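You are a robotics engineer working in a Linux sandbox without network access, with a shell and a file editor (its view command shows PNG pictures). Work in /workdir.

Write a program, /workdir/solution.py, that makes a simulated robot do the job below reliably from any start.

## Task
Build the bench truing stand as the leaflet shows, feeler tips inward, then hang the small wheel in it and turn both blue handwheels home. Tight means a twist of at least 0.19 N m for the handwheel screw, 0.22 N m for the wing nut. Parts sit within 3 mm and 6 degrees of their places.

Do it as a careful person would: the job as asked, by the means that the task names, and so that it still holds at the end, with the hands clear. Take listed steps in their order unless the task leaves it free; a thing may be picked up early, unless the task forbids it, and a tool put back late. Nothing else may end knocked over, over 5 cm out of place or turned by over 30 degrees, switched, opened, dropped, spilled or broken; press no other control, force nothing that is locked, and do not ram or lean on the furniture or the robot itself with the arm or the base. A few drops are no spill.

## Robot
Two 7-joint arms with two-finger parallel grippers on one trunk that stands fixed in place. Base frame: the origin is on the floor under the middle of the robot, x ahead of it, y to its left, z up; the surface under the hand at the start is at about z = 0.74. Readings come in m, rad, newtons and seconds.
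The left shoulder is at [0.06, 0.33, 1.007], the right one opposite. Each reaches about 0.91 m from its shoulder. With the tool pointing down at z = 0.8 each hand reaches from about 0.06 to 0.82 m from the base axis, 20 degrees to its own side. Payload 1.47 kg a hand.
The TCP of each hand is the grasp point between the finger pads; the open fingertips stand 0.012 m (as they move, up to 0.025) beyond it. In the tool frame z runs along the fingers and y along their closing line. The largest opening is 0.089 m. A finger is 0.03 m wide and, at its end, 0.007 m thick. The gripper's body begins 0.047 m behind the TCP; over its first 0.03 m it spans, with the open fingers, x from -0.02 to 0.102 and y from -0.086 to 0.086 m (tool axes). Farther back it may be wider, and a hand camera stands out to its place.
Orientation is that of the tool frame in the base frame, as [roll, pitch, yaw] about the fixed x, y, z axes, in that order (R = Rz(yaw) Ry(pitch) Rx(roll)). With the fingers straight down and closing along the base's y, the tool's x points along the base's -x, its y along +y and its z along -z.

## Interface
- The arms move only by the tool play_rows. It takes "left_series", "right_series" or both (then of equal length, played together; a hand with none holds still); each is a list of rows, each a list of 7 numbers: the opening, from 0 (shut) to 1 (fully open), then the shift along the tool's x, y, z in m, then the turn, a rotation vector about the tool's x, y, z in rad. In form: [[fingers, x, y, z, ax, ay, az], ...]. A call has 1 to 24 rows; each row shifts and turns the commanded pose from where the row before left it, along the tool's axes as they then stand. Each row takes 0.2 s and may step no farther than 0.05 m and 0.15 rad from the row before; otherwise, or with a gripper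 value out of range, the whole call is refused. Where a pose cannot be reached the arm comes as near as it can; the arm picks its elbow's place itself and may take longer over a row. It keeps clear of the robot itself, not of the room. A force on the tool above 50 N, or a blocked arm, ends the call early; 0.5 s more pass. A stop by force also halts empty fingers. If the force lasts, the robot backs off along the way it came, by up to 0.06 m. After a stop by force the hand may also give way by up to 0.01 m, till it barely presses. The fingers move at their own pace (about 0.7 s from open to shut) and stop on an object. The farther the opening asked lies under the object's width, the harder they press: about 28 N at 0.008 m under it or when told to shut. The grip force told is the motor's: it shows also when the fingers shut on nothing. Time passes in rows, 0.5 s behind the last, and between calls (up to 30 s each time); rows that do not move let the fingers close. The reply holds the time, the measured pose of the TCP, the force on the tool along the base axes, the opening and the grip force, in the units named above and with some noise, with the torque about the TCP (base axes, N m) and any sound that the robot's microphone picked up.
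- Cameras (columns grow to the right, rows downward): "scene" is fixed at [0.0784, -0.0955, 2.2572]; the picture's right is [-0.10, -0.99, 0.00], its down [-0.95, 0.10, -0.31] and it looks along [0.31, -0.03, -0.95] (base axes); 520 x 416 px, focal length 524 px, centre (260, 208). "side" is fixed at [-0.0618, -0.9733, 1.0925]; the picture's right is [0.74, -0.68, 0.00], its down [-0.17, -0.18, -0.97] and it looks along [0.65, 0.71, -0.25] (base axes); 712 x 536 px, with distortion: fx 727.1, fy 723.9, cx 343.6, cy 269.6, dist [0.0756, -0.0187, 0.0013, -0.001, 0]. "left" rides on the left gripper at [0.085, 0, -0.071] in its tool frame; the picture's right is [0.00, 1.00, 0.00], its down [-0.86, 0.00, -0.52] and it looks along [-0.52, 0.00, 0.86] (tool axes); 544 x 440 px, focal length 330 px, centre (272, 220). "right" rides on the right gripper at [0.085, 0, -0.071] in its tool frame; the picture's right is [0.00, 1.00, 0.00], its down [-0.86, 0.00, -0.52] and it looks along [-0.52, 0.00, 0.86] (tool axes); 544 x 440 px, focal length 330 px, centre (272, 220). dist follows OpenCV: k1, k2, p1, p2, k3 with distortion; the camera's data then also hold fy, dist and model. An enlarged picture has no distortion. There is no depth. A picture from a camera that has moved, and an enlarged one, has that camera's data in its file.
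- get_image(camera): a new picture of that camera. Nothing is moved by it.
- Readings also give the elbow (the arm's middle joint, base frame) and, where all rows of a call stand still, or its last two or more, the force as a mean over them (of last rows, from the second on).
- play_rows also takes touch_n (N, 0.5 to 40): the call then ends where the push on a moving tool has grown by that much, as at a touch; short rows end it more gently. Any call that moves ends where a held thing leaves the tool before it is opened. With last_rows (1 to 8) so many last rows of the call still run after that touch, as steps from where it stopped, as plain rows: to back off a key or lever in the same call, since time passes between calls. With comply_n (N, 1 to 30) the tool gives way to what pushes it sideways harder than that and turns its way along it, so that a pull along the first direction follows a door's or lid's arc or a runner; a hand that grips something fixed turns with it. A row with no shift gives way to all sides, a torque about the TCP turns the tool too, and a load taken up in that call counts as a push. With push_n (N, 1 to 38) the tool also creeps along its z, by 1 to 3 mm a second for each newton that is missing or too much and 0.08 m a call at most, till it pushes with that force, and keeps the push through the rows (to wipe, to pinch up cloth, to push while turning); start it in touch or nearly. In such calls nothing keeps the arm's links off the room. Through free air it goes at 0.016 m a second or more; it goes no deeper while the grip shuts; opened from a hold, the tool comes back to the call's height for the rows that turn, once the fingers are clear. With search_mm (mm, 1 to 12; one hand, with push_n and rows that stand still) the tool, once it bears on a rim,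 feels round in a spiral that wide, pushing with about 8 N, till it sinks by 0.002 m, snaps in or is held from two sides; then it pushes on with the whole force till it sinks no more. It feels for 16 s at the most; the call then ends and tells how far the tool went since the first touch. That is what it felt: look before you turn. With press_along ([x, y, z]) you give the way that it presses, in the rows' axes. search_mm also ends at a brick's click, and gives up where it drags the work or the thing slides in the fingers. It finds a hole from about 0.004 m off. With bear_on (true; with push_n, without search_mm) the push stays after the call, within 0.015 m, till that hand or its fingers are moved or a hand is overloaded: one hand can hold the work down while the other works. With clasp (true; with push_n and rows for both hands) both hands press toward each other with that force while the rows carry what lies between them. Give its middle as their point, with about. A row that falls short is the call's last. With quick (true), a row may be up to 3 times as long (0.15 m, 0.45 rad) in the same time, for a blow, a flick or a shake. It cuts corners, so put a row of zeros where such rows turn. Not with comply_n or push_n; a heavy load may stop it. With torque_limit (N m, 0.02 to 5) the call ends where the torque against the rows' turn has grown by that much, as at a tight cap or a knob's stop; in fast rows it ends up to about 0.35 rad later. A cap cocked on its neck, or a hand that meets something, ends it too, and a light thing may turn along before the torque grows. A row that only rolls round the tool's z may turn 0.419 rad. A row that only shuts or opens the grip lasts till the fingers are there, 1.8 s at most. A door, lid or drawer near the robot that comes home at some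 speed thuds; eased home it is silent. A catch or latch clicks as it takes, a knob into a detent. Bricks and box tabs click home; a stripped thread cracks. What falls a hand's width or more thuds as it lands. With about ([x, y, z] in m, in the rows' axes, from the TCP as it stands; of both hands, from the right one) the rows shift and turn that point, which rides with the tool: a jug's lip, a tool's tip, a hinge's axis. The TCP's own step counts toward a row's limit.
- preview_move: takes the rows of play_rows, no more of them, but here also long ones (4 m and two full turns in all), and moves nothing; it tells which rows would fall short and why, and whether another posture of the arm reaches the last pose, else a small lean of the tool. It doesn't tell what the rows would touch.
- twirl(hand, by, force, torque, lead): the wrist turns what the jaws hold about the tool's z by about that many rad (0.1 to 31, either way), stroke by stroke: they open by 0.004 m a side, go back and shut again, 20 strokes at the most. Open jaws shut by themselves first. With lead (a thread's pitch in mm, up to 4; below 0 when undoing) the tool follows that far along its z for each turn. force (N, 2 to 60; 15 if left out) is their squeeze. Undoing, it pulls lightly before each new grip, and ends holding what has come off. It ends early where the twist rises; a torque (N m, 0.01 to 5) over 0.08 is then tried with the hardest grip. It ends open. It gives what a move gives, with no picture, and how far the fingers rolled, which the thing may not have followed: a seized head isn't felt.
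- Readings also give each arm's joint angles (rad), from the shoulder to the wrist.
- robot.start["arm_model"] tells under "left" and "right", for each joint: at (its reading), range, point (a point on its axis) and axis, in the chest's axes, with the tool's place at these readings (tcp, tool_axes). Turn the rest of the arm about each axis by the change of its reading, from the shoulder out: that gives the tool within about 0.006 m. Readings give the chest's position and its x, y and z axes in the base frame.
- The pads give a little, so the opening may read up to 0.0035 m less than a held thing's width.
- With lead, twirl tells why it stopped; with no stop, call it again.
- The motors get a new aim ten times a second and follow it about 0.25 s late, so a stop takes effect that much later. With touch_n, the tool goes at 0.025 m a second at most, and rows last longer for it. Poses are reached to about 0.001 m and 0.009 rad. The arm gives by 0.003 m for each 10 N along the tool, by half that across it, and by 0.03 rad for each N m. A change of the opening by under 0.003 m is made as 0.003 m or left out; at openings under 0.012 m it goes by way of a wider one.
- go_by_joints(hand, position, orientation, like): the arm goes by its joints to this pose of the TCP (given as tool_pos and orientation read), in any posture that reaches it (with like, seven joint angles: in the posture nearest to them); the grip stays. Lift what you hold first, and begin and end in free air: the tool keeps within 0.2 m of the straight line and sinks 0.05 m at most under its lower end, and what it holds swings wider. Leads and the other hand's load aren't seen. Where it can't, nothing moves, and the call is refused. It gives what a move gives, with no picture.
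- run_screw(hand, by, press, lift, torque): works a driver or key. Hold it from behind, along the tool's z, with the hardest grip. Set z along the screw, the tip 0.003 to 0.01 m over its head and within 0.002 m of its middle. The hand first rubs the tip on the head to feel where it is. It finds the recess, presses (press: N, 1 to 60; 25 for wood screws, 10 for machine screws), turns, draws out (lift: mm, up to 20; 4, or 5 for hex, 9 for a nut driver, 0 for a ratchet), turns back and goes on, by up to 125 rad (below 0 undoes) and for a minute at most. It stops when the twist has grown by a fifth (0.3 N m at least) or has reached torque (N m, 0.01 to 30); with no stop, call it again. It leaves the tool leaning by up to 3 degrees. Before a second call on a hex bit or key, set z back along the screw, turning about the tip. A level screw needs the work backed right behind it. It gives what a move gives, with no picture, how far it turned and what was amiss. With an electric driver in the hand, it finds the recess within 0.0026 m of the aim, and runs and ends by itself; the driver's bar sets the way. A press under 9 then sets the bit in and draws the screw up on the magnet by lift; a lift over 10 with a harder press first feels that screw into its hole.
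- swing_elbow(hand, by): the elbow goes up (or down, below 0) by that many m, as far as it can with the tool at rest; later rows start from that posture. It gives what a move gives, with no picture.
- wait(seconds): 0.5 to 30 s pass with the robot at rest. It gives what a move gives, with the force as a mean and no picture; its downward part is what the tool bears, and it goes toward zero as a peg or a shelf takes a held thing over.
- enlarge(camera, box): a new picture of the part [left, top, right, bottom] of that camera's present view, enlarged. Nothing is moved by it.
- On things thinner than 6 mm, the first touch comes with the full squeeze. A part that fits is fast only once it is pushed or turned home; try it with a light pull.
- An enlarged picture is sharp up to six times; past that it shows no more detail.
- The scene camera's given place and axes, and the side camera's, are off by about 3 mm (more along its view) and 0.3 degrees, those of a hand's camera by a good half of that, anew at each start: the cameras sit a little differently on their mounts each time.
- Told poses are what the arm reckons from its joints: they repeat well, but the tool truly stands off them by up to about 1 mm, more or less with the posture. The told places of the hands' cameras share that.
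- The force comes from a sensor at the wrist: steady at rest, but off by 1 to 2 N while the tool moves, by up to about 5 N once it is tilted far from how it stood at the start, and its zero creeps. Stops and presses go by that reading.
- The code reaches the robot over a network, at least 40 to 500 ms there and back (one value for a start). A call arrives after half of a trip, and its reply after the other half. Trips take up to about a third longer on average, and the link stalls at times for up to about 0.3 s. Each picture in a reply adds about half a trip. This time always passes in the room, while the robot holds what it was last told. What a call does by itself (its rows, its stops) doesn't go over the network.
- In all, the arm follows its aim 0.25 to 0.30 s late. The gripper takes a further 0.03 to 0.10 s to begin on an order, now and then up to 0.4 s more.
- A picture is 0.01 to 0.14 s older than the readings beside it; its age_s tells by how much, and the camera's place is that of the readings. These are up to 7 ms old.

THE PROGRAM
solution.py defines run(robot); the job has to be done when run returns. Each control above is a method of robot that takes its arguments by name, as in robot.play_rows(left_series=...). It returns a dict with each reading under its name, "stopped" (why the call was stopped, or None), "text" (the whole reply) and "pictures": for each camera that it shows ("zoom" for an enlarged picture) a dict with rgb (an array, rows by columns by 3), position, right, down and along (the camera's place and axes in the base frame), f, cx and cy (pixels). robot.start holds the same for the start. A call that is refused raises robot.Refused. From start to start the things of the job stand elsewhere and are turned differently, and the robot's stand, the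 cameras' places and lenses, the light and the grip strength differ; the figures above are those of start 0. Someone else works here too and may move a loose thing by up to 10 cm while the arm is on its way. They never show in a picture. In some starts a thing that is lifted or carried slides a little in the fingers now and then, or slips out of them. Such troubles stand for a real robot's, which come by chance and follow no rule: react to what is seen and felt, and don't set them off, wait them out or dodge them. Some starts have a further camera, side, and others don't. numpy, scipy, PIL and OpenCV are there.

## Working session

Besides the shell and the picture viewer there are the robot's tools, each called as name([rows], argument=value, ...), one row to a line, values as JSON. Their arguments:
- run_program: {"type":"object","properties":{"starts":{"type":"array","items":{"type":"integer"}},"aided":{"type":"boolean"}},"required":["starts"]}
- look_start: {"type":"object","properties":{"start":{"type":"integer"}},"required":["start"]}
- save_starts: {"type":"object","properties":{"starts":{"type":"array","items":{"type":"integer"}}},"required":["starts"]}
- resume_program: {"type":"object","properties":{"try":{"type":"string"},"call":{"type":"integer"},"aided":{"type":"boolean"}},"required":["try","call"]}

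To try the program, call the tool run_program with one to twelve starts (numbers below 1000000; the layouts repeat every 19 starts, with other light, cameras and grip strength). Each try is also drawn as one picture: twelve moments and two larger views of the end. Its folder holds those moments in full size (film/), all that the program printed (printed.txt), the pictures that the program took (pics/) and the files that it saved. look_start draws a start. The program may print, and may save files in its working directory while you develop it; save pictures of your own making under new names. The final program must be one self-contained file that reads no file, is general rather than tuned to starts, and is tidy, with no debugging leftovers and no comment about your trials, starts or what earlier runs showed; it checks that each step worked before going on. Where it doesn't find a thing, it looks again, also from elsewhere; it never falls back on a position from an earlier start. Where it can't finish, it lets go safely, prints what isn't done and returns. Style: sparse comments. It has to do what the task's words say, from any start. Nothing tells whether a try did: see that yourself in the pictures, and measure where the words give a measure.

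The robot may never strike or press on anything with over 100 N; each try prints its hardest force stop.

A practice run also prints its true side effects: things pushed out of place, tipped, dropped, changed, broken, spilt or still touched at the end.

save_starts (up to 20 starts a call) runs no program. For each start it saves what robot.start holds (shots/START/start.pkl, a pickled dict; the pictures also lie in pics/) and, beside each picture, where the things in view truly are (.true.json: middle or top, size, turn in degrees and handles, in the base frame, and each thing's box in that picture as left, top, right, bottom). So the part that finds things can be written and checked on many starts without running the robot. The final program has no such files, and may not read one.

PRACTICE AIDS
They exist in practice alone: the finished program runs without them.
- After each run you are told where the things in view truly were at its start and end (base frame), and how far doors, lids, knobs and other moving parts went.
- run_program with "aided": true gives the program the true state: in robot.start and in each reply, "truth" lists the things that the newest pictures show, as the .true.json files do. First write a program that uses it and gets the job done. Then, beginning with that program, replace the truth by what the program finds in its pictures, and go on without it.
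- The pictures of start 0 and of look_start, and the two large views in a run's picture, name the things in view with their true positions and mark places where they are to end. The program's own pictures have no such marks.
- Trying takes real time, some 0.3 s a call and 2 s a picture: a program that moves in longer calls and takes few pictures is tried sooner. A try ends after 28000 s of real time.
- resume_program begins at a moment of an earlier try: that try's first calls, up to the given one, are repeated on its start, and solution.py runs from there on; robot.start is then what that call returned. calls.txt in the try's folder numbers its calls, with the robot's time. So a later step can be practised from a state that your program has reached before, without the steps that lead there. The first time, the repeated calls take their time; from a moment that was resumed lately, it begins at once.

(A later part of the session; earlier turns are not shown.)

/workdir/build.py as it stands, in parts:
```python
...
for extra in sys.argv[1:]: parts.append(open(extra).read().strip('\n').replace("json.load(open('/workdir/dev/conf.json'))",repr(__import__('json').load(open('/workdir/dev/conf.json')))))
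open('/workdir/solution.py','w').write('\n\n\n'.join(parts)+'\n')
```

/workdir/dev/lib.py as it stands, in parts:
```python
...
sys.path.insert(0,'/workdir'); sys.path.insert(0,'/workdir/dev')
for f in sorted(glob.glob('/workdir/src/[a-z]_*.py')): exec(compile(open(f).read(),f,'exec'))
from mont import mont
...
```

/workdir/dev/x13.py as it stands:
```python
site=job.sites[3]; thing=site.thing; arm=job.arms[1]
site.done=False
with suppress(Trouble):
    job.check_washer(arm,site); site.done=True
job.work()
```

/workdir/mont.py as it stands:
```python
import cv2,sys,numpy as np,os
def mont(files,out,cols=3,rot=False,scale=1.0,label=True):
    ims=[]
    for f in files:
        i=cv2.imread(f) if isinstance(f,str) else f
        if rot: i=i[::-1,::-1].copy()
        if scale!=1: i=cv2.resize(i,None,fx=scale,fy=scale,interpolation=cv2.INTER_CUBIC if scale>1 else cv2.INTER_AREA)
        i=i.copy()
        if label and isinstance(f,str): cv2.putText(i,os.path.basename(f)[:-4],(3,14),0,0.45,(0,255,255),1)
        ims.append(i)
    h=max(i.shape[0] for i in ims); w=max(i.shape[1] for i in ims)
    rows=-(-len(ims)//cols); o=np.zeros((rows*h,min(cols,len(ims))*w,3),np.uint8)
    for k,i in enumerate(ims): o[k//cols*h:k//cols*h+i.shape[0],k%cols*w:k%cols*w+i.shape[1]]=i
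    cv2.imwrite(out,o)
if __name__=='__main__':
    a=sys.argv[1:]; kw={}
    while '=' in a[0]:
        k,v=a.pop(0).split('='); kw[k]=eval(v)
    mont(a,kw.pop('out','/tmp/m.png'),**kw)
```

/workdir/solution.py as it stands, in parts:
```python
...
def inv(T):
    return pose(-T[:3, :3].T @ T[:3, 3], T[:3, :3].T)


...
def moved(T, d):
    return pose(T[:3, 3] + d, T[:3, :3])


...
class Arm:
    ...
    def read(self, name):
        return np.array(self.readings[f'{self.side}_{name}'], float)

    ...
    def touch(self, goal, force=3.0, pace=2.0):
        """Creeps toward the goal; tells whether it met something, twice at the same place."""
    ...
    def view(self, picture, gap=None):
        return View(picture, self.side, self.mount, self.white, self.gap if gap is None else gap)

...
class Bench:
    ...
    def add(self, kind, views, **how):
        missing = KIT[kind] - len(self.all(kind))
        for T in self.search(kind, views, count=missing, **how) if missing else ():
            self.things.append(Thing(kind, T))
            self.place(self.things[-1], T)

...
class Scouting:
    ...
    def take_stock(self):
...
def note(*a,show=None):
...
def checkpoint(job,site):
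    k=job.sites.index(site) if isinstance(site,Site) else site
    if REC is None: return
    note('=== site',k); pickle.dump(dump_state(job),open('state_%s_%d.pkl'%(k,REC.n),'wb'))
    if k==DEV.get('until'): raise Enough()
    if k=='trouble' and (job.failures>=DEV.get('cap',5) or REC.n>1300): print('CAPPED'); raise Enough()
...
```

```bash
cd /workdir && sed -n 1,360p src/i_job.py
```

```text
# ---------------------------------------------------------------- looking round

UNSEEN = np.array([block(150, 1200, -1200, 1200, 0, 970), block(560, 1200, -1200, 1200, 0, 1020),
                   block(720, 1200, -1200, 1200, 0, 2000)])
ROUNDS = [[((400, -500), (400, -480)), ((470, 30), (490, 0)), ((520, 270), (580, 290)), ((410, 420), (410, 390)),
           ((540, -200), (600, -240)), ((420, -270), (400, -290)), ((560, -450), (620, -460))],
          [((480, -580), (520, -480)), ((450, -100), (480, -260)), ((560, -320), (700, -330)),
           ((450, 160), (480, 330)), ((520, 520), (580, 440))]]
PATCHES = [np.array((x, y, TABLE)) for x in (340, 500, 640) for y in range(-540, 541, 180)]


class Scouting:
    """Moves the arms about the bench and finds things with their cameras."""

    def __init__(self, robot):
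        readings = dict(robot.start)
        self.arms = [Arm(robot, side, readings) for side in ('left', 'right')]
        self.bench = Bench()
        self.sides = deque([(10, 110), (10, -110), (-170, 0), (-50, 0)])

    def other(self, arm):
        return self.arms[arm is self.arms[0]]

    def obstacles(self, arm):
        return np.concatenate([self.bench.hull(*(a.held for a in self.arms)), self.other(arm).hull])

    def steer(self, arm, goal, gap=None):
        try:
            arm.travel(goal, self.obstacles(arm), gap)
        except Bumped as bump:
            self.bench.bumps += bump.boxes
            raise

    def park(self, arm):
        if not arm.parked:
            self.steer(arm, arm.berth)
            arm.parked = True

    def go(self, arm, goal, gap=None):
        self.park(self.other(arm))
        arm.parked = False
        self.steer(arm, goal, gap)

    def overview(self, stations):
        """Pictures of the bench from high above, each with the arm that took it."""
        pictures = []
        for eye, target in stations:
            arm, eye = self.arms[eye[1] < 0], np.r_[eye, 1200.0]
            arm = self.other(arm) if arm.held else arm
            goal = aimed(eye, (*target, TABLE), eye - arm.chain.shoulder)
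            try:
                if self.bench.all(BASE) and self.bench.all(LEAFLET):
                    self.go(arm, goal, WIDEST)
                else:
                    arm.travel(goal, np.concatenate([UNSEEN, self.other(arm).hull]), WIDEST)
            except Trouble:
                continue
            pictures.append((arm, arm.picture()))
        return pictures

    def seat_cameras(self, views):
        mounts = adjust(self.bench.things, views, {arm.side: MOUNT for arm in self.arms})
        for arm in self.arms:
            arm.mount = mounts[arm.side]

    def take_stock(self):
        bench, pictures = self.bench, [(arm, arm.lens) for arm in self.arms]
        for stations in ROUNDS:
            pictures += self.overview(stations)
            for arm in self.arms:
                arm.white, arm.mount = white_of([p for a, p in pictures if a is arm]), MOUNT
            views = [arm.view(p) for arm, p in pictures]
            self.seat_cameras(views)
            bench.find_large(views)
            views = [arm.view(p) for arm, p in pictures]
            self.seat_cameras(views)
            bench.find_rest(views)
            bench.find_back(views)
            missing = [kind.name for kind, count in KIT.items() if len(bench.all(kind)) < count]
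            note('stock', missing, bench.back, [(t.kind.name[:3], *t.middle.round().astype(int).tolist()) for t in bench.things])
            if not missing:
                return
        if not bench.all(BASE):
            raise Trouble('the base is nowhere to be seen')

    def spy(self, point, radius, sides):
        """Brings a camera over a point, from one side after another; gives each time the arm that carries it."""
        for aside in sides:
            arms = sorted(self.arms, key=lambda a: norm(a.chain.shoulder - point) + 150 * a.parked)
            for rise, arm in itertools.product((0, 90, 180), arms):
                eye = point + (*aside, min(270 + 1.6 * radius, 450) + rise)
                goal = aimed(eye, point, eye - arm.chain.shoulder)[None]
                if not arm.held and np.isfinite(arm.chain.solve(goal)[1][0]) and arm.clearance(goal, WIDEST, self.bench.hull())[0] > 25:
                    try:
                        self.go(arm, goal[0], WIDEST)
                    except Trouble:
                        continue
                    yield arm
                    break

    def relocate(self, arm, thing):
        """Looks closely at where the thing should be; tells whether it is there."""
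        kind, bench = thing.kind, self.bench
        view = arm.look(thing.middle, kind.shape.radius + 12)

        def fitted(guess):
            if kind is FEELER:
                guess = tip_turned(bench.refine(kind, guess, [view], thing)[1], view)
            return bench.refine(kind, in_phase(kind, guess, [view], bench.shapes(thing)), [view], thing)

        support, T = fitted(thing.pose)
        note('relocate', kind.name, support, (kind.nearest(T, thing.pose) - thing.pose)[:3, 3], np.degrees(apart(kind.nearest(T, thing.pose), thing.pose)[1]),
             show=(view, [(kind.shape, T)]))
        if support < kind.seen + 0.13:
            for U in bench.search(kind, [view], thing, around=thing.middle, span=kind.shape.radius, least=0.25):
                if kind is FEELER and U[2, 2] > 0.9:
                    U = min((U @ spin for spin in spins(4)), key=lambda V: apart(V, thing.pose)[1])
                support, T = max((support, T), fitted(U), key=lambda c: c[0])
            note('searched', support, (T - thing.pose)[:3, 3], show=(view, [(kind.shape, T)]))
        if support > kind.seen:
            thing.pose = T if kind.round else kind.nearest(T, thing.pose)
        return support > kind.seen

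    def review(self, stations):
        """Looks over the bench again, and searches for whatever is no longer where it was."""
        bench, views = self.bench, [arm.view(p) for arm, p in self.overview(stations)]
        if bench.bumps:
            bench.find_leaflet(views)
        for thing in [t for t in bench.things if views and t.seat is None and t.kind in KIT and t.kind is not LEAFLET]:
            kind = thing.kind
            if thing in [arm.held for arm in self.arms] or thing.known and kind.shape.radius < 38:
                continue
            support, T = bench.refine(kind, thing.pose, views, thing) if thing.known else (0.0, None)
            found = bench.search(kind, views, thing, least=max(support + 0.08, kind.seen))
            found += [T] * bool(support > kind.seen and not kind.alike(T, thing.pose, 3, 0.03))
            note('review', kind.name, support, [apply(T, kind.shape.middle).round() for T in found])
            if found:
                bench.place(thing, found[0])

    def search_near(self, thing, point, sides):
        kind, bench, views, low = thing.kind, self.bench, [], np.r_[point[:2], TABLE + 10]
        self.sides.rotate()
        for arm in itertools.islice(self.spy(low, kind.shape.radius, self.sides), sides):
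            views.append(arm.look(low, 125 + kind.shape.radius))
            found = (kind is not WASHER and bench.search(kind, views, thing)
                     or bench.search(kind, views[-1:], thing, around=point, span=130))
            note('seek', kind.name, point.round(), [(apply(T, kind.shape.middle).round(), T[2, :3]) for T in found], show=(views[-1], [(kind.shape, T) for T in found]))
            if found:
                return bench.place(thing, found[0])

    def seek(self, thing):
        """Finds a thing that is not where it was thought to be, looking farther and farther afield."""
        last = thing.middle
        steps = [partial(self.search_near, thing, last, 4), *(partial(self.review, stations) for stations in ROUNDS)]
        if thing.at_home:
            steps.insert(0, steps.pop(1))
        if thing.kind.shape.radius < 45:
            steps += [partial(self.search_near, thing, p, 1) for p in sorted(PATCHES, key=lambda p: norm(p - last))]
        for step in steps:
            step()
            if thing.known:
                return
        raise Trouble(f'the {thing.kind.name} is nowhere to be seen')


# ---------------------------------------------------------------- handling

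STAND_SEEN = 0.25


class Handling(Scouting):
    """Takes things and sets them down."""

    def pick(self, thing, take):
        """Takes the thing and lifts it; False if it turns out to lie otherwise than planned for."""
        arm, grip, kind = take.arm, take.grip, thing.kind
        before, rolled = kind.plain(thing.pose), kind.rolled(thing.pose)
        self.go(arm, take.hover, grip.width + grip.slack)
        thing.known = self.relocate(arm, thing)
        after = kind.nearest(kind.plain(thing.pose), before)
        tool, fixed = after @ inv(before) @ take.tool, self.bench.hull(thing)
        as_planned = kind.alike(after, before, 8, 0.2) and not (grip.cornered and kind.rolled(thing.pose) > rolled)
        if not thing.known or not as_planned or arm.clearance(tool[None], arm.opening, fixed)[0] < 0:
            return False
        if arm.touch(moved(tool, (grip.depth + 6) * unit(take.back)), 6, 5):
            note('blocked early', (arm.pose - tool)[:3, 3])
            return self.miss(thing, take)
        arm.settle(arm.aim, 0.6)
        low = 0 < bottom(tool @ hand_hull(grip.width)) - apply(thing.pose, kind.shape.corners)[:, 2].min() < 1.8
        if not arm.touch(tool, 4):
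            arm.settle(tool)
        elif apart(arm.pose, tool)[0] > 2:
            note('blocked', (arm.pose - tool)[:3, 3])
            return self.miss(thing, take)
        grounded = low and kind is not BAR and arm.touch(moved(tool, -6 * Z), 2, 0.8)
        if grounded:  # the fingertips come forward as they close; unless they bear down they ride up on a washer
            raised = moved(arm.aim, (tip(grip.width) - tip(arm.gap) - (1.5 if kind is WASHER else 0.3)) * Z)
            arm.play([raised] * 3, np.maximum([arm.opening, grip.width + 3.5, grip.width], 12.5))
        arm.set_gap(max(grip.width - (16 if kind is NUT else 10), 0))
        note('gripped', kind.name, arm.gap, (arm.pose - tool)[:3, 3], arm.force)
        if not -min(4, 0.7 * grip.width) < arm.gap - grip.width < 2.5:
            if kind is NUT and grounded and grip.width - 4 > arm.gap > 12:
                self.tow(thing, take)
            return self.miss(thing, take)
        if kind is FEELER and thing.pose[2, 2] > 0.9 and not self.see_tip(arm, thing):
            thing.pose = thing.pose @ turn(Z, PI)
            return self.miss(thing, take)
        thing.missed = []
        arm.take(thing)
        arm.grip[1, 3] = inv(grip.pose)[1, 3]
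        arm.move(moved(arm.aim, kind.lift * Z), 10)
        return True

    def miss(self, thing, take):
        """Backs off from a thing that is not as the fingers sought it."""
        arm, grip = take.arm, take.grip
        thing.missed.append((grip.width, grip.depth))
        if thing.kind is FEELER and thing.pose[2, 2] > 0.9 and len(thing.missed) % 2 == 0:
            thing.pose = thing.pose @ turn(Z, PI / 2)
        arm.set_gap(grip.width + grip.slack)
        arm.move(take.hover, 15)
        return False

    def tow(self, thing, take):
        """Slides a thing that is badly caught to where more grips reach it."""
        arm, gap = take.arm, take.grip.width + take.grip.slack
        for way in ways_out(self.bench, thing)[:6] if arm.gap > arm.opening + 1 else ():
            path = np.array([*glide(arm.aim, moved(arm.aim, way), np.linspace(0, 1, 6)), moved(take.hover, way)])
            if (arm.clearance(displaced(path, 5 * Z), gap, self.bench.hull(thing)).min() > 0
                    and np.isfinite(arm.chain.solve(path)[1]).all()):
                note('tow', way)
                start = arm.pose
                arm.play(arm.line(moved(arm.aim, way + Z), 5))
                way = (arm.pose - start)[:3, 3] * (1, 1, 0)
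                thing.pose, take.tool = moved(thing.pose, way), moved(take.tool, way)
                return

    def drag(self, thing):
        """Draws a thing that cannot be gripped where it lies into the open; False if there is no way to."""
        for stance, way, behind in drags(self.arms, self.bench, thing):
            arm, tool = stance.arm, stance.tool
            try:
                self.go(arm, stance.hover, 0)
            except Trouble:
                continue
            arm.touch(moved(tool, 20 * unit(stance.back)), 6, 5)
            arm.settle(arm.aim)
            met = arm.touch(tool if behind else moved(tool, -6 * Z), 2.5, 1.5)
            note('drag', behind, met, way, (arm.pose - tool)[:3, 3])
            if behind and not met:
                arm.touch(moved(tool, way + 4 * unit(way)), 6, 4)
            elif apart(arm.pose, tool)[0] < 12:
                arm.play(arm.line(moved(arm.aim, way), 3), push=-4 * Z)
            arm.move(moved(arm.aim, stance.back), 12)
            thing.pose, thing.missed, thing.known = moved(thing.pose, way), [], False
            return True
        return False

    def see_tip(self, arm, thing):
        """Tells by its red face whether the gripped feeler's tip points as thought."""
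        view = arm.look(apply(thing.pose, 50 * Z), 30)
        side = np.sign(apply(inv(thing.pose), view.eye)[0])
        spots = view.project(apply(thing.pose, [[(side * 4.8, y, 61) for y in (-1, 0, 1)]]))
        red, green, _ = sample(view.image, spots).mean((0, 1)) + 6
        note('tip', side, red / green, show=(view, [(FEELER.shape, thing.pose)]))
        return (red > 1.4 * green) != (side > 0)

    def see_held(self, arm, view):
        """Sees how the held thing sits in the fingers; it may have slid or swung."""
        thing, kind, radius = arm.held, arm.held.kind, arm.held.kind.shape.radius
        others, pads = self.bench.shapes(thing), view.tool @ shift(z=tip(arm.gap) - 6)
        T, parts = in_phase(kind, view.tool @ arm.grip, [view], others), [(kind.shape, np.eye(4))]

        def fitted(U, spread, axes, favour):
            U, support = fit(parts, U, [view], spread, others, (3, 2, 1.2, 0.8, 0.5, 0.4), axes)
            filled = fill(kind.shape, U, T, view) if kind.shape.colour in VIVID else 0
            if kind is NUT and arm.gap < 6:  # seen edge-on, it shows too few edges to go by
                aside = (U - T)[:3, 3] @ pads[:3, 0]
                return favour + 0.2 * support + 3 * filled - 0.15 * ramp(abs(aside + 0.5), 1, 2.2), U
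            holes = 2.5 * borne_out(kind.shape, U, view, kind.shape.rim) if kind in (UPRIGHT, BAR) else 0
            return favour + support + 0.5 * (filled + holes), U

        slips = scatter((4, 0, 4), np.clip(45 / radius, 0.3, 0.7) * np.array((0.4, 1, 0.15)))
        slips[:, :3, 3] -= dice.uniform(0, min(radius, SLIDE), (len(slips), 1)) * pads[2, :3] * (1, 0, 1)
        swung = shortlist(parts, T, pads @ slips @ inv(pads) @ T, view, others, np.clip(radius / 60, 0.5, 1.5), 10)
        plumb = frame(pads[:3, 3], -Z, np.cross(pads[:3, 1], -Z))
        fits = [fitted(T, (1.5, 0.5, 0.2, 0.006, 0.006, 0.015), pads, 0.15),
                *(fitted(moved(T, -d * Z), (0.7, 0.5, 2, 0.02, 0.02, 0.02), plumb, 0.07)
                  for d in np.arange(0, min(radius, SLIDE) + 1, 3.6)),
                *(fitted(U, (2, 0.5, 2, 0.03, 0.05, 0.03), pads, 0) for U in (T, *swung))]
        U = max(fits, key=lambda c: c[0])[1]
        fits += [fitted(moved(U, d * unit(U[:3, 3] - view.eye)), (3, 0.5, 3, 0.03, 0.05, 0.03), pads, 0) for d in (-4, 0, 4)]
        thing.pose = kind.nearest(max(fits, key=lambda c: c[0])[1], view.tool @ arm.grip)
        change = inv(pads) @ thing.pose @ inv(view.tool @ arm.grip) @ pads
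        note('held', fits[0][0], max(c[0] for c in fits[1:]), change[:3, 3], np.degrees(rotvec(change)))
        arm.grip = inv(view.tool) @ thing.pose

    def see_stand(self, view, point):
        """Fits the base and what is mounted on it to a close view; gives how well they fit."""
        bench, mounted = self.bench, [t for t in self.bench.things if t.seat is not None]
        parts = [(BASE.shape, np.eye(4)), *POST_SHAPES, *((t.kind.shape, t.seat) for t in mounted)]
        B = level(*bench.base.pose[:2, 3], TABLE, yaw_of(bench.base.pose[:3, 0]))
        others = bench.shapes(bench.base, *mounted)

        def fitted(T, reaches):
            return fit(parts, level(*T[:2, 3], TABLE, yaw_of(T[:3, 0])), [view], (2, 2, 0.7, 0.001, 0.001, 0.004),
                       others, reaches, pose(point))

        shoved = pose(point) @ scatter((20, 20, 0), (0, 0, 0.08)) @ pose(-point) @ B
        tries = [fitted(T, (3, 2, 1.2, 0.8)) for T in (B, *shortlist(parts, B, shoved, view, others, 1.0, 6))]
        T = max(tries, key=lambda c: c[1] - 0.07 * ramp(norm(apply(c[0] @ inv(B), point) - point), 1, 8))[0]
        T, support = fitted(T, (1.5, 1.2, 0.8, 0.6, 0.5, 0.4))
        note('stand', support, apply(T @ inv(B), point) - point, np.degrees(rotvec(T @ inv(B)))[2])
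        if support > STAND_SEEN:
            bench.move_stand(T)
        return support

    def release(self, stance):
        arm = stance.arm
        if arm.held:
            arm.held.pose, arm.held = arm.pose @ arm.grip, None
        arm.set_gap(stance.grip.width + stance.grip.slack)
        arm.play(arm.line(moved(arm.aim, stance.back), 12))

    def set_down(self, thing, put, place):
        arm, kind = put.arm, thing.kind
        self.go(arm, moved(put.tool, kind.lift * Z))
        view = arm.look(apply(arm.pose @ arm.grip, kind.shape.middle), kind.shape.radius + 25)
        self.see_held(arm, view)
        wanted = put.tool @ inv(put.grip.pose)
        wanted = kind.nearest(wanted, put.tool @ arm.grip)

        def posed(share):
            tool = turned(put.tool, share * rotvec(wanted @ inv(put.tool @ arm.grip)), put.tool[:3, 3])
            T = tool @ arm.grip
            drop = apply(wanted, kind.shape.corners)[:, 2].min() - apply(T, kind.shape.corners)[:, 2].min()
            return moved(tool, np.r_[(apply(wanted, kind.centre) - apply(T, kind.centre))[:2], drop])

        tools = np.array([posed(share) for share in (1, 0.7, 0.4, 0)])
        free = arm.clearance(tools, arm.gap + put.grip.slack, self.bench.hull(thing))
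        tool = tools[np.argmax(np.minimum(free, -0.5))]
        if place[2, 3] < TABLE + 15 if kind is FEELER else kind.stored and kind.alike(place, thing.home, 3, 0.1):
            arm.settle(moved(tool, kind.lift * Z))
            if arm.touch(moved(tool, 4 * Z), 2.5, 3):
                arm.feel(-Z, 4, 4)
        else:
            arm.move(moved(tool, (SLIDE + 4) * Z), 12)
            arm.touch(moved(tool, 5 * Z), 3, 4)
        met = arm.touch(moved(arm.aim, ((tool - arm.aim)[2, 3] - 2.5) * Z), 2.5, 1.2)
        note('set down', met, free, (arm.pose - tool)[:3, 3], arm.force, show=(view, [(kind.shape, thing.pose)]))
        self.release(put)
        thing.pose = place
        thing.known = self.relocate(arm, thing)

    def put_aside(self, arm):
        """Sets the held thing down wherever its present seat in the fingers allows."""
        thing, kind = arm.held, arm.held.kind
        grip, hanging = Grip(inv(arm.grip), arm.width, 0, 0, False, 10), kind.resting((arm.pose @ arm.grip)[2, :3])
        for rests, drop in itertools.product((kind.parks, [hanging]), (0, 4, 12)):
            places = np.array([thing.home, *rest_places(self.bench, thing, rests)])
```

```bash
cd /workdir && sed -n 361,720p src/i_job.py; cat dev/rec.py
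```

```text
            puts = Options(arm, kind, displaced(places, drop * Z), self.bench.hull(thing), kind.lift * Z,
                           sway=kind.sway, grips=[grip])
            if kind is WASHER:  # it may have swung, and would miss anything but the flat board
                puts.all[np.abs(places[:, 2, 3] - TABLE - 20) > 1.5] = np.inf
            n = puts.cost[:, 0].argmin()
            if np.isfinite(puts.cost[n, 0]):
                return self.set_down(thing, puts.stance(n, 0), places[n])
        raise Trouble(f'there is no place to set the {kind.name} down')


# ---------------------------------------------------------------- the job

class Job(Handling):
    def __init__(self, robot):
        super().__init__(robot)
        self.sites, self.failures = sites(), 0

    @property
    def whim(self):
        """How much costlier a way may be than the best, so that a new try differs from those that failed."""
        return 3 * max(self.failures - 1, 0)

    def ends(self, site, thing):
        """Each arm's options for holding the thing at the site."""
        B, kind = self.bench.base.pose, site.kind
        if kind is NUT:
            return [Spin(arm, kind, B @ site.seat, self.bench.hull(thing)) for arm in self.arms]
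        way, use = (site.entry + 10 + SLIDE * site.axis[2]) * B[:3, :3] @ site.axis, [g.mounts for g in kind.grips]
        ends = [Options(arm, kind, [B @ site.seat], self.bench.hull(thing), way, use) for arm in self.arms]
        for options in ends:
            sight = apply(B @ site.seat, site.focus) - (options.tools @ MOUNT)[..., :3, 3]
            options.all += 3 * (1 - np.abs(sight @ unit(way)) / np.linalg.norm(sight, axis=-1)) * site.axis[2]
        return ends

    def choose(self, site):
        """The thing to fetch for a site, the options for mounting it, and the next carry; None to look again."""
        kind, bench, goal = site.kind, self.bench, (self.bench.base.pose @ site.seat)[:3, 3]
        if not bench.loose(kind):
            bench.things.append(Thing(kind, pose(goal)))
            bench.things[-1].known = False
        for thing in bench.loose(kind):
            if not thing.known:
                self.seek(thing)
        for thing in sorted(bench.loose(kind), key=lambda t: norm(t.middle - goal) + 500 * t.at_home):
            ends = self.ends(site, thing)
            carry = plan(self.arms, bench, thing, np.array([o.cost[0] for o in ends]), self.whim)
            if (not carry or len(thing.missed) > 2) and (kind is NUT or not thing.at_home) and self.drag(thing):
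                return None
            if carry:
                return thing, ends, *carry
        for thing in bench.loose(kind):
            thing.known = False
        bench.bumps = []
        raise Trouble(f'no hand can bring the {kind.name} to its place')

    def fetch(self, site):
        """Takes a thing in a grip that suits the site; gives the stance for mounting it."""
        for thing, ends, take, put, place in filter(None, (self.choose(site) for _ in range(10))):
            note('plan', thing.kind.name, take.arm.side, thing.kind.grips.index(take.grip), put is None)
            if self.pick(thing, take):
                if put is None:
                    return ends[self.arms.index(take.arm)].stance(0, thing.kind.grips.index(take.grip))
                self.set_down(thing, put, place)
        raise Trouble(f'the {site.kind.name} cannot be taken')

    def line_up(self, site, arm, seat, height):
        """Brings the held thing before its site by sight; gives the tool's pose with the thing at its seat."""
        bench = self.bench
        for spare in (SLIDE * site.axis[2], 0, 0, 0, 0):
            before = bench.base.pose @ seat @ inv(arm.grip)
            axis = bench.base.pose[:3, :3] @ site.axis
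            self.go(arm, moved(before, (height + 6.5 + spare) * axis))
            point = apply(arm.pose @ arm.grip, site.focus)
            view = arm.look(point, site.span)
            self.see_held(arm, view)
            if self.see_stand(view, point) < STAND_SEEN:
                self.review(ROUNDS[0][1:5])
            tool = bench.base.pose @ seat @ inv(arm.grip)
            note('aim', (tool - before)[:3, 3], show=(view, bench.shapes()))
            if arm.clearance(moved(tool, 4 * axis)[None], arm.gap + 4, bench.hull(arm.held))[0] < -1.5:
                break
            if not spare and not arm.parked and np.all(np.less(apart(before, tool), (5, 0.06))):
                arm.move(moved(tool, height * axis), 10)
                arm.settle(moved(tool, height * axis), 0.3)
                return tool
        raise Trouble(f'the {site.kind.name} cannot be lined up with its place')

    def insert(self, site, arm, seat):
        """Lines the held thing up and slides it in as far as it goes."""
        def left():
            return np.dot((arm.pose - tool)[:3, 3], axis)

        def push():
            arm.touch(moved(arm.aim, -(left() + site.beyond) * axis), 3, 1.5)

        for _ in range(1 if site.kind is WASHER else 3):  # a washer that stops short has swung round in the fingers
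            tool = self.line_up(site, arm, seat, site.entry + 2.5)
            axis = self.bench.base.pose[:3, :3] @ site.axis
            push()
            note('in', left(), (arm.pose - tool)[:3, 3], arm.force)
            if left() > site.entry - 4 and site.kind is SCREW:
                arm.probe(-axis)
                push()
                note('probed', left(), (arm.pose - tool)[:3, 3], arm.force)
            elif left() > site.entry - 4:
                arm.feel(-axis, 5, 4)
                note('felt', left(), (arm.pose - tool)[:3, 3], arm.force)
            if 2.5 < left() < site.entry - 4 and site.kind is not WASHER:
                arm.wiggle(-axis, (tool @ arm.grip)[:3, 3], 0.04)
                push()
                note('wiggled', left(), (arm.pose - tool)[:3, 3], arm.force)
            if left() < site.short:
                return
            if arm.touch(moved(arm.aim, (site.entry + 6 - left()) * axis), 12, 4):
                raise Stuck(f'the {site.kind.name} is jammed')
        raise Trouble(f'the {site.kind.name} does not go in')

    def start_nut(self, site, arm, seat):
        """Sets the held nut on its stud and gives it a first half turn; gives the tool's pose at the stud's top."""
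        for attempt in range(5):
            tool = self.line_up(site, arm, seat, 3.5)
            arm.touch(moved(tool, -5 * Z), 2.5, 1.0)
            if attempt and (tool - arm.pose)[2, 3] < 1.2:
                arm.feel(-Z, 4)
            came = arm.roll(PI, 0.2, push=-4 * Z, torque_limit=0.15)[0]
            note('started', (arm.pose - tool)[:3, 3], arm.force, arm.twist)
            if (tool - arm.pose)[2, 3] > 1.0 and came > PI - 0.1 and arm.holds_back(Z):
                return tool
            arm.roll(-came)
            if arm.holds_back(Z):
                raise Stuck('the wing nut is on its thread')
            arm.move(moved(arm.aim, 6 * Z), 2)
        raise Trouble('the wing nut does not take the thread')

    def regrip(self, arm, start, stroke):
        """Lets go, rolls back to the start of the stroke and takes hold again; gives the idle twist."""
        grip, clear = arm.held.kind.grips[0], arm.held.kind.thread.clear
        gap, high = grip.width + grip.slack, start @ shift(z=-clear)
        arm.play([arm.aim, *([arm.aim @ shift(z=-clear / 2), arm.aim @ shift(z=-clear)] if clear else [])], gap)
        arm.aim = arm.abreast(arm.aim, start[:3, 2])
        idle, path = arm.twist, arm.line(high @ turn(Z, stroke))
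        path += [high @ turn(Z, a) for a in np.linspace(stroke, 0, int(stroke / 0.41) + 2)[1:]]
        path += [high, start @ shift(z=-clear / 2), start, start, start] if clear else [start, start]
        if arm.play(path, [gap] * (len(path) - 1) + [max(grip.width - 14, 0)]) or not -3 < arm.gap - grip.width < 3:
            raise Trouble(f'the {arm.held.kind.name} is not where it was')
        return idle

    def run_home(self, arm, top, stroke, roll, idle=0.0):
        """Turns the held thing, which is on its thread, till it is tight.

        `top` is the tool's pose at the thread's beginning and a stroke's start, `roll` how far it has come from that.
        """
        thread, axis = arm.held.kind.thread, top[:3, 2]
        start, taken, snug = pose(arm.pose[:3, 3], top[:3, :3]), arm.pose, 0
        for _ in range(90):
            if roll > stroke - 0.04:
                chord = (arm.pose - taken)[:3, 3]
                pivot = (taken - top)[:3, 3] + (chord + np.cross(axis, chord) / np.tan(stroke / 2)) / 2
                off = np.clip(pivot @ top[:3, :2], -2.5, 2.5) - (start - top)[:3, 3] @ top[:3, :2]
                start = start @ shift(*np.clip(off, -1, 1))
                roll, idle, taken = 0.0, self.regrip(arm, start, stroke), arm.pose
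            left = thread.travel - (start - top)[:3, 3] @ axis
            near, begun = left < 1.5 + thread.lead * stroke / (2 * PI), left < thread.travel - 2
            if snug:
                came, stopped = arm.roll(0.05, 0.03)
            elif begun:
                came, stopped = arm.roll(stroke - roll, 0.15 if near else 0.4, thread.lead, torque_limit=0.13)
            else:
                came, stopped = arm.roll(stroke - roll, 0.22, push=4 * axis, torque_limit=0.13)
            roll += came
            start = moved(start, thread.lead * came / (2 * PI) * axis) if begun else arm.abreast(start, axis)
            note('stroke', roll, left, (inv(start) @ arm.pose)[:3, 3], arm.force @ start[:3, :3], '%.3f' % (arm.twist - idle), arm.gap, bool(stopped))
            if arm.twist - idle > thread.twist and left < 3.5:
                return
            if arm.twist - idle > thread.twist or left < -4:
                break
            snug = 3 if stopped or arm.twist - idle > 0.12 else max(snug - 1, 0)
        raise Trouble(f'the {arm.held.kind.name} does not come tight')

    def see_mounted(self, arm, site):
        """Gives the pose in which the site's thing is seen, or None if it is not at its seat."""
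        bench, thing, kind, seat = self.bench, site.thing, site.kind, site.thing.seat
        thing.pose, thing.seat, thing.known = bench.base.pose @ seat, None, True
        point = thing.middle if kind.thread else apply(thing.pose, site.focus) + 10 * Z
        view = arm.look(point, site.span)
        self.see_stand(view, point)
        thing.pose, thing.seat, others = bench.base.pose @ seat, seat, bench.shapes(thing)
        guesses, spread, axes = [thing.pose], (3, 3, 3, 0.03, 0.03, 0.1), None
        if kind.thread:
            spread, axes = (0.7, 0.7, 3, 0.06, 0.06, 0.1), thing.pose @ shift(z=kind.thread.pivot)
            loose = axes @ scatter((0.7, 0.7, 6), (0.12, 0.12, 0)) @ dice.choice(spins(98), 4000) @ inv(axes) @ thing.pose
            guesses += shortlist([(kind.shape, np.eye(4))], thing.pose, loose, view, others, 0.6, 12)
        T, support = fit_kind(kind, guesses, [view], spread, others, (3, 2, 1.3, 0.9, 0.6), axes)
        off = apply(T, kind.shape.middle) - thing.middle
        aside = max(norm(np.cross(off, unit(thing.middle - view.eye))), 0.4 * norm(off))
        shown = coverage(kind.shape, T, [view], [open_part(view, (), kind.shape.colour)]) * bool(kind.thread)
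        note('mounted', support, aside, shown, (T - thing.pose)[:3, 3], np.degrees(angle(T[:3, 2], thing.pose[:3, 2])), show=(view, others + [(kind.shape, T)]))
        return T if shown > 0.5 or support > site.seen and aside < site.play else None

    def lose(self, site, T=None):
        """Counts the site's thing as loose again, at the pose T if it has been seen there."""
        thing, site.thing = site.thing, None
        thing.seat, thing.known, thing.pose = None, T is not None, thing.pose if T is None else T
        raise Trouble(f'the {site.kind.name} is not at its place')

    def check_washer(self, arm, site):
        """Makes sure that it lies round its stud; from one side alone it might as well be leaning on it."""
        thing, bench = site.thing, self.bench
        low = self.see_mounted(arm, site) is not None
        arm = next(self.spy(thing.middle - 20 * Z, 0, ((-20, 0), (-60, 0))), arm)
        T = self.see_mounted(arm, site)
        if T is None or not low:
            leaning = thing.pose @ spins(12) @ shift(4, 0, 10) @ turn(Y, rad(55))
            T, support = fit_kind(WASHER, leaning if T is None else [T], [arm.look(thing.middle, site.span)],
                                  (3, 3, 1, 0.2, 0.2, 0.1), bench.shapes(thing), (3, 2, 1.3, 0.9, 0.6))
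            note('leaning', support, (T - thing.pose)[:3, 3], T[:3, 2])
            self.lose(site, T if support > 0.3 else None)
        off = np.clip((T - thing.pose)[:3, 3], -0.8, 0.8) * (1, 1, 0)
        thing.seat = moved(thing.seat, off @ bench.base.pose[:3, :3])

    def tighten(self, site):
        """Takes hold of a thing that is on its thread or in its bore, and turns it home."""
        thing, kind, bench, grip = site.thing, site.kind, self.bench, site.kind.grips[0]
        spin = min((Spin(arm, kind, bench.base.pose @ site.seat, bench.hull(thing)) for arm in self.arms),
                   key=lambda s: s.least + dice.uniform(0, self.whim))
        if not np.isfinite(spin.least):
            raise Trouble(f'no hand has room to turn the {kind.name}')
        arm, stance = spin.arm, spin.stance()
        note('spin', arm.side, spin.least, spin.stroke)
        self.go(arm, stance.hover, grip.width + grip.slack)
        T = self.see_mounted(arm, site)
        if T is None:
            self.lose(site)
        top = frame((bench.base.pose @ site.seat @ grip.pose)[:3, 3], stance.tool[:3, 2], stance.tool[:3, 0])
        sunk = np.clip((T @ grip.pose - top)[:3, 3] @ top[:3, 2], -5, kind.thread.travel)
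        roll = rotvec(inv(top) @ T @ grip.pose)[2] % PI * (kind is NUT)
        straight = top @ turn(Z, roll) @ shift(z=sunk)
        sag = np.cross(top[:3, 2], (T @ grip.pose)[:3, 2])
        tool = turned(straight, sag * (kind is SCREW and norm(sag) > 0.04), apply(T, kind.thread.pivot * Z))
        arm.move(tool @ shift(z=-14), 12)
        arm.settle(arm.aim)
        if not arm.touch(tool, 4):
            arm.settle(tool)
        idle = arm.twist
        arm.set_gap(max(grip.width - 14, 0))
        note('gripped', arm.gap, sunk, roll, (inv(tool) @ arm.pose)[:3, 3], arm.force @ top[:3, :3], arm.twist - idle, arm.joints)
        if not -3 < arm.gap - grip.width < 3:
            raise Trouble(f'the {kind.name} is not between the fingers')
        arm.take(thing)
        arm.move(straight, 5)
        self.run_home(arm, top, spin.stroke, roll, idle)
        self.leave_tight(site, stance)

    def leave_tight(self, site, stance):
        held = inv(self.bench.base.pose) @ stance.arm.pose @ stance.arm.grip
        self.release(stance)
        site.thing.seat = frame(site.seat[:3, 3] - site.kind.thread.travel * site.axis, site.seat[:3, 2], held[:3, 0])
        self.bench.move_stand(self.bench.base.pose)
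        site.done = True

    def mount(self, site):
        stance, bench, kind = self.fetch(site), self.bench, site.kind
        arm, thing = stance.arm, stance.arm.held
        seat = kind.nearest(inv(bench.base.pose) @ stance.tool @ inv(stance.grip.pose),
                            inv(bench.base.pose) @ stance.tool @ arm.grip)
        try:
            if kind is NUT:
                top = self.start_nut(site, arm, seat)
                site.thing, thing.seat = thing, moved(seat, -6 * Z)
                self.run_home(arm, top, PI, PI)
                return self.leave_tight(site, stance)
            self.insert(site, arm, seat)
        except Stuck:
            note('stuck', arm.force)
        except Slipped:
            if site.thing or norm((thing.pose - bench.base.pose @ seat)[:3, 3]) > site.entry + 12:
                raise
        self.release(stance)
        site.thing, thing.seat = thing, moved(seat, -site.drop * Z)
        if kind.thread:
            return self.tighten(site)
        if kind is WASHER:
            self.check_washer(arm, site)
        elif self.see_mounted(arm, site) is None:
            self.lose(site)
        site.done = True

    def recover(self):
        """Empties the hands after a step has gone wrong."""
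        for arm in self.arms:
            if apart(arm.aim, arm.pose)[0] > 3:
                arm.move(arm.pose, 10)
            if arm.held and arm.held.seat is None:
                self.put_aside(arm)
            elif arm.held or arm.gap < 10:
                arm.held = None
                arm.set_gap(arm.gap + 11)

    def work(self):
        if not self.bench.things:
            self.take_stock()
        for site in self.sites:
            if not site.done:
                checkpoint(self, site)
            for self.failures in itertools.count():
                if site.done:
                    break
                try:
                    self.recover()
                    if self.bench.bumps:
                        self.review(ROUNDS[0])
                    (self.mount if not site.thing else self.tighten if site.kind.thread else self.lose)(site)
                    self.bench.bumps = []
                except (Trouble, ValueError) as trouble:
                    note('TROUBLE', trouble if isinstance(trouble, Trouble) else traceback.format_exc())
                    checkpoint(self, 'trouble')
                    if self.failures == 9:
                        raise Trouble(trouble)

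    def withdraw(self):
        """Ends with empty hands, clear of the work."""
        for arm in sorted(self.arms, key=lambda a: a.parked):
            with suppress(Trouble):
                self.recover()
            with suppress(Trouble):
                if arm.held:
                    arm.touch(moved(arm.aim, (TABLE - arm.aim[2, 3]) * Z), 3, 5)
                    self.release(Stance(arm, Grip(arm.grip, arm.gap, 0, 0, False, 12), arm.aim, HOVER * Z))
            with suppress(Trouble):
                self.park(arm)


def run(robot):
    job = Job(robot)
    try:
        job.work()
    except Trouble as trouble:
        print(f'Stopped: {trouble}.')
    finally:
        job.withdraw()
    undone = Counter(site.kind.name for site in job.sites if not site.done)
    print('Not done: ' + ', '.join(f'{n} x {name}' for name, n in undone.items()) if undone else
          'The stand is built, the wheel hangs in it and both handwheels are home.')
import pickle,time,os,sys,traceback,json,glob
np.set_printoptions(precision=2,suppress=True,linewidth=200)
DEV=json.load(open('/workdir/dev/conf.json'))
class Rec:
    def __init__(s,robot):
        s.robot=robot; s.start=robot.start; s.Refused=robot.Refused; s.n=0; s.t=0; s.truth=None; s.rd={k:v for k,v in robot.start.items() if k!='pictures'}; s.shots=[]; s.calls=[]
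    def __getattr__(s,name):
        f=getattr(s.robot,name)
        def g(**k):
            s.n+=1; r=f(**k); s.t=r.get('t',s.t)
            s.rd.update({a:b for a,b in r.items() if a!='pictures'})
            s.calls.append(dict(n=s.n,name=name,k=k,stopped=r.get('stopped'),rd={a:b for a,b in r.items() if a.startswith(('left','right')) or a=='t'}))
            if s.n%10==0 or r.get('stopped'): pickle.dump(s.calls,open('calls.pkl','wb'))
            ex={a:b for a,b in r.items() if not a.startswith(('left','right','chest','pictures','text','stopped','truth')) and a!='t' and name not in('preview_move','enlarge','get_image') and 'since the first' not in a and 'stops so far' not in a}
            st=(r.get('stopped') or '').replace('the force on the tool changed by as much as was asked','touch').split('; the commanded')[0]
            if (st and 'touch' not in st) or ex or name=='twirl' or 'search_mm' in k: note('  reply',name,st[:140],ex or '',[l for l in r['text'].split('\n') if not l.startswith(('left','right','chest','t:','stopped in'))] if name=='twirl' else '')
            if name=='preview_move' and 'fall short' in r['text']: note('  preview',r['text'][:300].replace('\n',' '),np.array(s.rd[list(k)[0][:-7]+'_joint angles']))
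            if name in('get_image','enlarge'):
                p=list(r['pictures'].values())[0]
                s.truth=r.get('truth'); s.shots.append(dict(n=s.n,cam=k['camera'],rd={a:b for a,b in s.rd.items() if a!='arm_model'},pic={a:b for a,b in p.items() if a!='rgb'}))
                pickle.dump(s.shots,open('shots.pkl','wb'))
            return r
        return g
REC=JOB=None
NAMES={'base':'stand base','upright':'stand upright','gauge bar':'gauge bar','washer':'stud washer','wing nut':'wing nut','feeler':'rim feeler','handwheel':'handwheel screw','wheel':'small spoked wheel'}
def overlay(view,items,gamma=0.8):
    im=np.ascontiguousarray((255*np.clip(view.image/255,0,1)**gamma).astype(np.uint8)[:,:,::-1])
    for sh,T in items:
        i,o=visible_edges(sh,T,view,[x for x in items if x[1] is not T]+view.blocks)
        for (u,v),oo in zip(view.project(apply(T,sh.points[i])),o):
            cv2.circle(im,(int((u-.5)*8),int((v-.5)*8)),8,(255,0,255) if oo else (255,255,0),-1,cv2.LINE_AA,3)
    return im
def note(*a,show=None):
    n,t=(REC.n,REC.t) if REC else (0,0)
    line='[%d %.0fs] '%(n,t)+' '.join('%.2f'%x if isinstance(x,(float,np.floating)) else str(x) for x in a).replace('array','')
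    if REC is None: print(line); return
    if REC.truth and JOB and a[0] in('aim','set down','mounted','relocate','searched'):
        def err(k,T):
            c=apply(T,k.shape.corners); m=(c.min(0)+c.max(0))/2 if k is not BASE else apply(T,k.shape.middle)
            d=[m-1000*np.array(x['centre']) for x in REC.truth if x['name']==NAMES.get(k.name) and 'centre' in x]
            return min(d,key=norm).round(1) if d else None
        h=[x.held for x in JOB.arms if x.held]
        if a[0] in('aim','set down') and h: line+=' ERR %s'%err(h[0].kind,h[0].pose)
        elif show: k=[k for k in KIT if k.shape is show[1][-1][0]]; line+=' ERR %s'%err(k[0],show[1][-1][1]) if k else ''
        if a[0]=='aim': line+=' B %s'%err(BASE,JOB.bench.base.pose)
    open('log.txt','a').write(line+'\n')
    if show: cv2.imwrite('ov_%04d_%s.png'%(n,str(a[0]).replace(' ','')),overlay(*show))
KINDS={k.name:k for k in (BASE,LEAFLET,TRAY,UPRIGHT,BAR,WASHER,NUT,FEELER,SCREW,WHEEL,CRADLE,CHOCK)}
def dump_state(job):
    b=job.bench; ix=lambda t:None if t is None else b.things.index(t)
    return dict(n=REC.n,back=b.back,things=[{**t.__dict__,'kind':t.kind.name} for t in b.things],sites=[{k:v for k,v in s.__dict__.items() if k in('done',)}|dict(thing=ix(s.thing)) for s in job.sites],
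      arms=[{k:v for k,v in a.__dict__.items() if k not in('robot','readings','chain','held')}|dict(held=ix(a.held)) for a in job.arms],rd={k:v for k,v in job.arms[0].readings.items() if k!='pictures'})
def load_state(robot,st):
    class S: pass
    r=S(); r.start={**st['rd'],'pictures':{a['side']:a['lens'] for a in st['arms']}}
    job=Job(r); b=job.bench; b.back=st.get('back',775)
    for d in st['things']:
        t=Thing(KINDS[d['kind']],d['pose']); t.__dict__.update({k:v for k,v in d.items() if k!='kind'}); b.things.append(t)
    for s,d in zip(job.sites,st['sites']): s.__dict__.update(d); s.thing=None if d['thing'] is None else b.things[d['thing']]; s.done=d.get('done',s.thing is not None)
    for a,d in zip(job.arms,st['arms']): a.__dict__.update(d); a.robot=robot; a.held=None if d['held'] is None else b.things[d['held']]
    return job
class Enough(BaseException): pass
def checkpoint(job,site):
    k=job.sites.index(site) if isinstance(site,Site) else site
    if REC is None: return
    note('=== site',k); pickle.dump(dump_state(job),open('state_%s_%d.pkl'%(k,REC.n),'wb'))
    if k==DEV.get('until'): raise Enough()
    if k=='trouble' and (job.failures>=DEV.get('cap',5) or REC.n>1300): print('CAPPED'); raise Enough()
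def run(robot):
    global REC,JOB
    REC=Rec(robot)
    if DEV.get('state'):
        st=pickle.load(open(glob.glob('/workdir/runs/'+DEV['state'])[0],'rb')); REC.n=DEV.get('call',st['n']); st['rd'].update({k:v for k,v in robot.start.items() if k!='pictures'}); REC.rd.update(st['rd']); job=load_state(REC,st); note('resumed',st['rd']['t'],robot.start.get('t'))
    else: job=Job(REC)
    JOB=job
    for k in DEV.get('skip',[]): job.sites[k].skip=True
    try:
        exec(open('/workdir/dev/'+DEV['script']).read(),globals()|dict(job=job)) if DEV.get('script') else job.work()
        if not DEV.get('script'): job.withdraw()
    except Enough: pass
    except Exception:
        note(traceback.format_exc()); print('FAILED',traceback.format_exc().split('\n')[-2]); job.withdraw()
```

```bash
cd /workdir && cat > final.py <<'EOF'
import ast, glob, re
src = '\n\n\n'.join(open(f).read().strip('\n') for f in sorted(glob.glob('/workdir/src/[a-z]_*.py'))) + '\n'
for old, new in [
    ("        if not self.bench.things:\n            self.take_stock()\n", "        self.take_stock()\n"),
    ("            if not site.done:\n                checkpoint(self, site)\n", ""),
    ("        met = arm.touch(moved(arm.aim, ((tool - arm.aim)", "        arm.touch(moved(arm.aim, ((tool - arm.aim)"),
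    ("        change = inv(pads) @ thing.pose @ inv(view.tool @ arm.grip) @ pads\n", ""),
    ("            note('stuck', arm.force)\n", "            pass\n"),
]:
    assert src.count(old) == 1, old
    src = src.replace(old, new)
drop = set()
for n in ast.walk(ast.parse(src)):
    if isinstance(n, ast.Expr) and isinstance(n.value, ast.Call) and getattr(n.value.func, 'id', '') in ('note', 'checkpoint'):
        drop |= set(range(n.lineno, n.end_lineno + 1))
src = ''.join(l for i, l in enumerate(src.splitlines(True), 1) if i not in drop)
src = re.sub(r'\n{4,}', '\n\n\n', src)
tree = ast.parse(src)
open('/workdir/solution.py', 'w').write(src)
print(len(src.splitlines()), 'lines')
for i, l in enumerate(src.splitlines(), 1):
    if len(l) > 120: print('long', i, len(l), l.strip()[:70])
import builtins, collections
loads = collections.Counter(n.id for n in ast.walk(tree) if isinstance(n, ast.Name) and isinstance(n.ctx, ast.Load))
attrs = collections.Counter(n.attr for n in ast.walk(tree) if isinstance(n, ast.Attribute) and isinstance(n.ctx, ast.Load))
stored = set()
for n in ast.walk(tree):
    if isinstance(n, (ast.FunctionDef, ast.ClassDef)):
        stored.add(n.name)
        if not loads[n.name] and not attrs[n.name] and not n.name.startswith('__'): print('unused def', n.name)
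    if isinstance(n, ast.Attribute) and isinstance(n.ctx, ast.Store) and not attrs[n.attr]: print('unused attr', n.attr, n.lineno)
    if isinstance(n, ast.Name) and isinstance(n.ctx, ast.Store): stored.add(n.id)
    if isinstance(n, ast.arg): stored.add(n.arg)
    if isinstance(n, ast.ExceptHandler) and n.name: stored.add(n.name)
    if isinstance(n, ast.alias):
        stored.add(n.asname or n.name)
        if not loads[n.asname or n.name]: print('unused import', n.name)
    if isinstance(n, ast.FunctionDef):
        used = {m.id for m in ast.walk(n) if isinstance(m, ast.Name) and isinstance(m.ctx, ast.Load)}
        made = {m.id for m in ast.walk(n) if isinstance(m, ast.Name) and isinstance(m.ctx, ast.Store)} | {a.arg for a in n.args.args + n.args.kwonlyargs}
        for v in made - used - {'_', 'self'}: print('unused local', n.name, v)
for n in tree.body:
    if isinstance(n, ast.Assign):
        for m in ast.walk(n):
            if isinstance(m, ast.Name) and isinstance(m.ctx, ast.Store) and not loads[m.id]: print('unused global', m.id)
print('undefined', [k for k in loads if k not in stored and not hasattr(builtins, k)])
EOF
python3 final.py
```

```text
2419 lines
long 333 121 self.grips = [g for g in grips if room(g.pose @ hand_hull(g.width + g.
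long 507 123 grips=grips((0, 0, 0), Y, -Z, 0, 0, slack=0) + grips((0, 0, 0), Y, -Z,
long 645 122 """The numbers of the edge points in view, and for each 0 on a crease,
long 802 142 rows += list(np.c_[apply(at, shape.points[i]), shape.tangents[i] @ at[
long 1219 123 Q, strain, _ = self.chain.solve(np.array([goal, *self.exits(self.aim, 
long 1293 129 if free(goal) > 8 and room_left.min() > min(room_left[0], 3) - 1 and n
long 1433 128 view, stray, tilt = max(views, key=lambda v: v.shows(middle) * v.scale
long 1488 130 if support > (least or kind.seen) and coloured and not any(kind.alike(
long 1673 122 places += [tray.pose @ level(x, y, 10, k * PI / 2) for tray in bench.a
long 1709 135 free = [room(displaced(options.tools[i], s * options.back[i])[:, None]
long 1728 122 plain, places = np.array([g.cost < 0.5 or kind is not NUT for g in kin
long 1841 136 if not arm.held and np.isfinite(arm.chain.solve(goal)[1][0]) and arm.c
long 2029 125 fits += [fitted(moved(U, d * unit(U[:3, 3] - view.eye)), (3, 0.5, 3, 0
long 2276 122 loose = axes @ scatter((0.7, 0.7, 6), (0.12, 0.12, 0)) @ dice.choice(s
unused def heading
unused def run
undefined []
```

```bash
cd /workdir && cp -r src dev/src_bak_046 && cat dev/ed.py && grep -n "\.index\b\|\.share\b" src/*.py dev/lib.py dev/rec.py | head -20; grep -ln "heading(" dev/*.py
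```

```text
def sub(p,*pairs):
    p='/workdir/src/'+p.replace('.py','')+'.py' if '/' not in p else p
    s=open(p).read()
    for a,b in pairs:
        assert s.count(a)==1,(p,a,s.count(a))
        s=s.replace(a,b)
    open(p,'w').write(s)
src/b_shape.py:120:        self.index = np.repeat(np.arange(len(edges)), count)
src/b_shape.py:121:        self.share = np.concatenate([(np.arange(k) + 0.5) / k for k in count])
src/b_shape.py:122:        e = edges[self.index]
src/b_shape.py:123:        P, n1, n2 = e[:, :3] + self.share[:, None] * (e[:, 3:6] - e[:, :3]), e[:, 6:9], e[:, 9:12]
src/b_shape.py:128:        self.index, self.share, e = self.index[keep], self.share[keep], e[keep]
src/b_shape.py:131:        self.tangents = (e[:, 3:6] - e[:, :3]) / length[self.index, None]
src/b_shape.py:132:        self.weights = np.minimum(1.0, (length / count)[self.index] / step)
src/b_shape.py:133:        self.colours = colours[self.index]
src/d_wfit.py:61:                    J[:, sides.index(view.side)] = -levers(P, slope, view.pose)
src/i_job.py:419:            note('plan', thing.kind.name, take.arm.side, thing.kind.grips.index(take.grip), put is None)
src/i_job.py:422:                    return ends[self.arms.index(take.arm)].stance(0, thing.kind.grips.index(take.grip))
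dev/rec.py:50:    b=job.bench; ix=lambda t:None if t is None else b.things.index(t)
dev/rec.py:64:    k=job.sites.index(site) if isinstance(site,Site) else site
dev/x4.py
```

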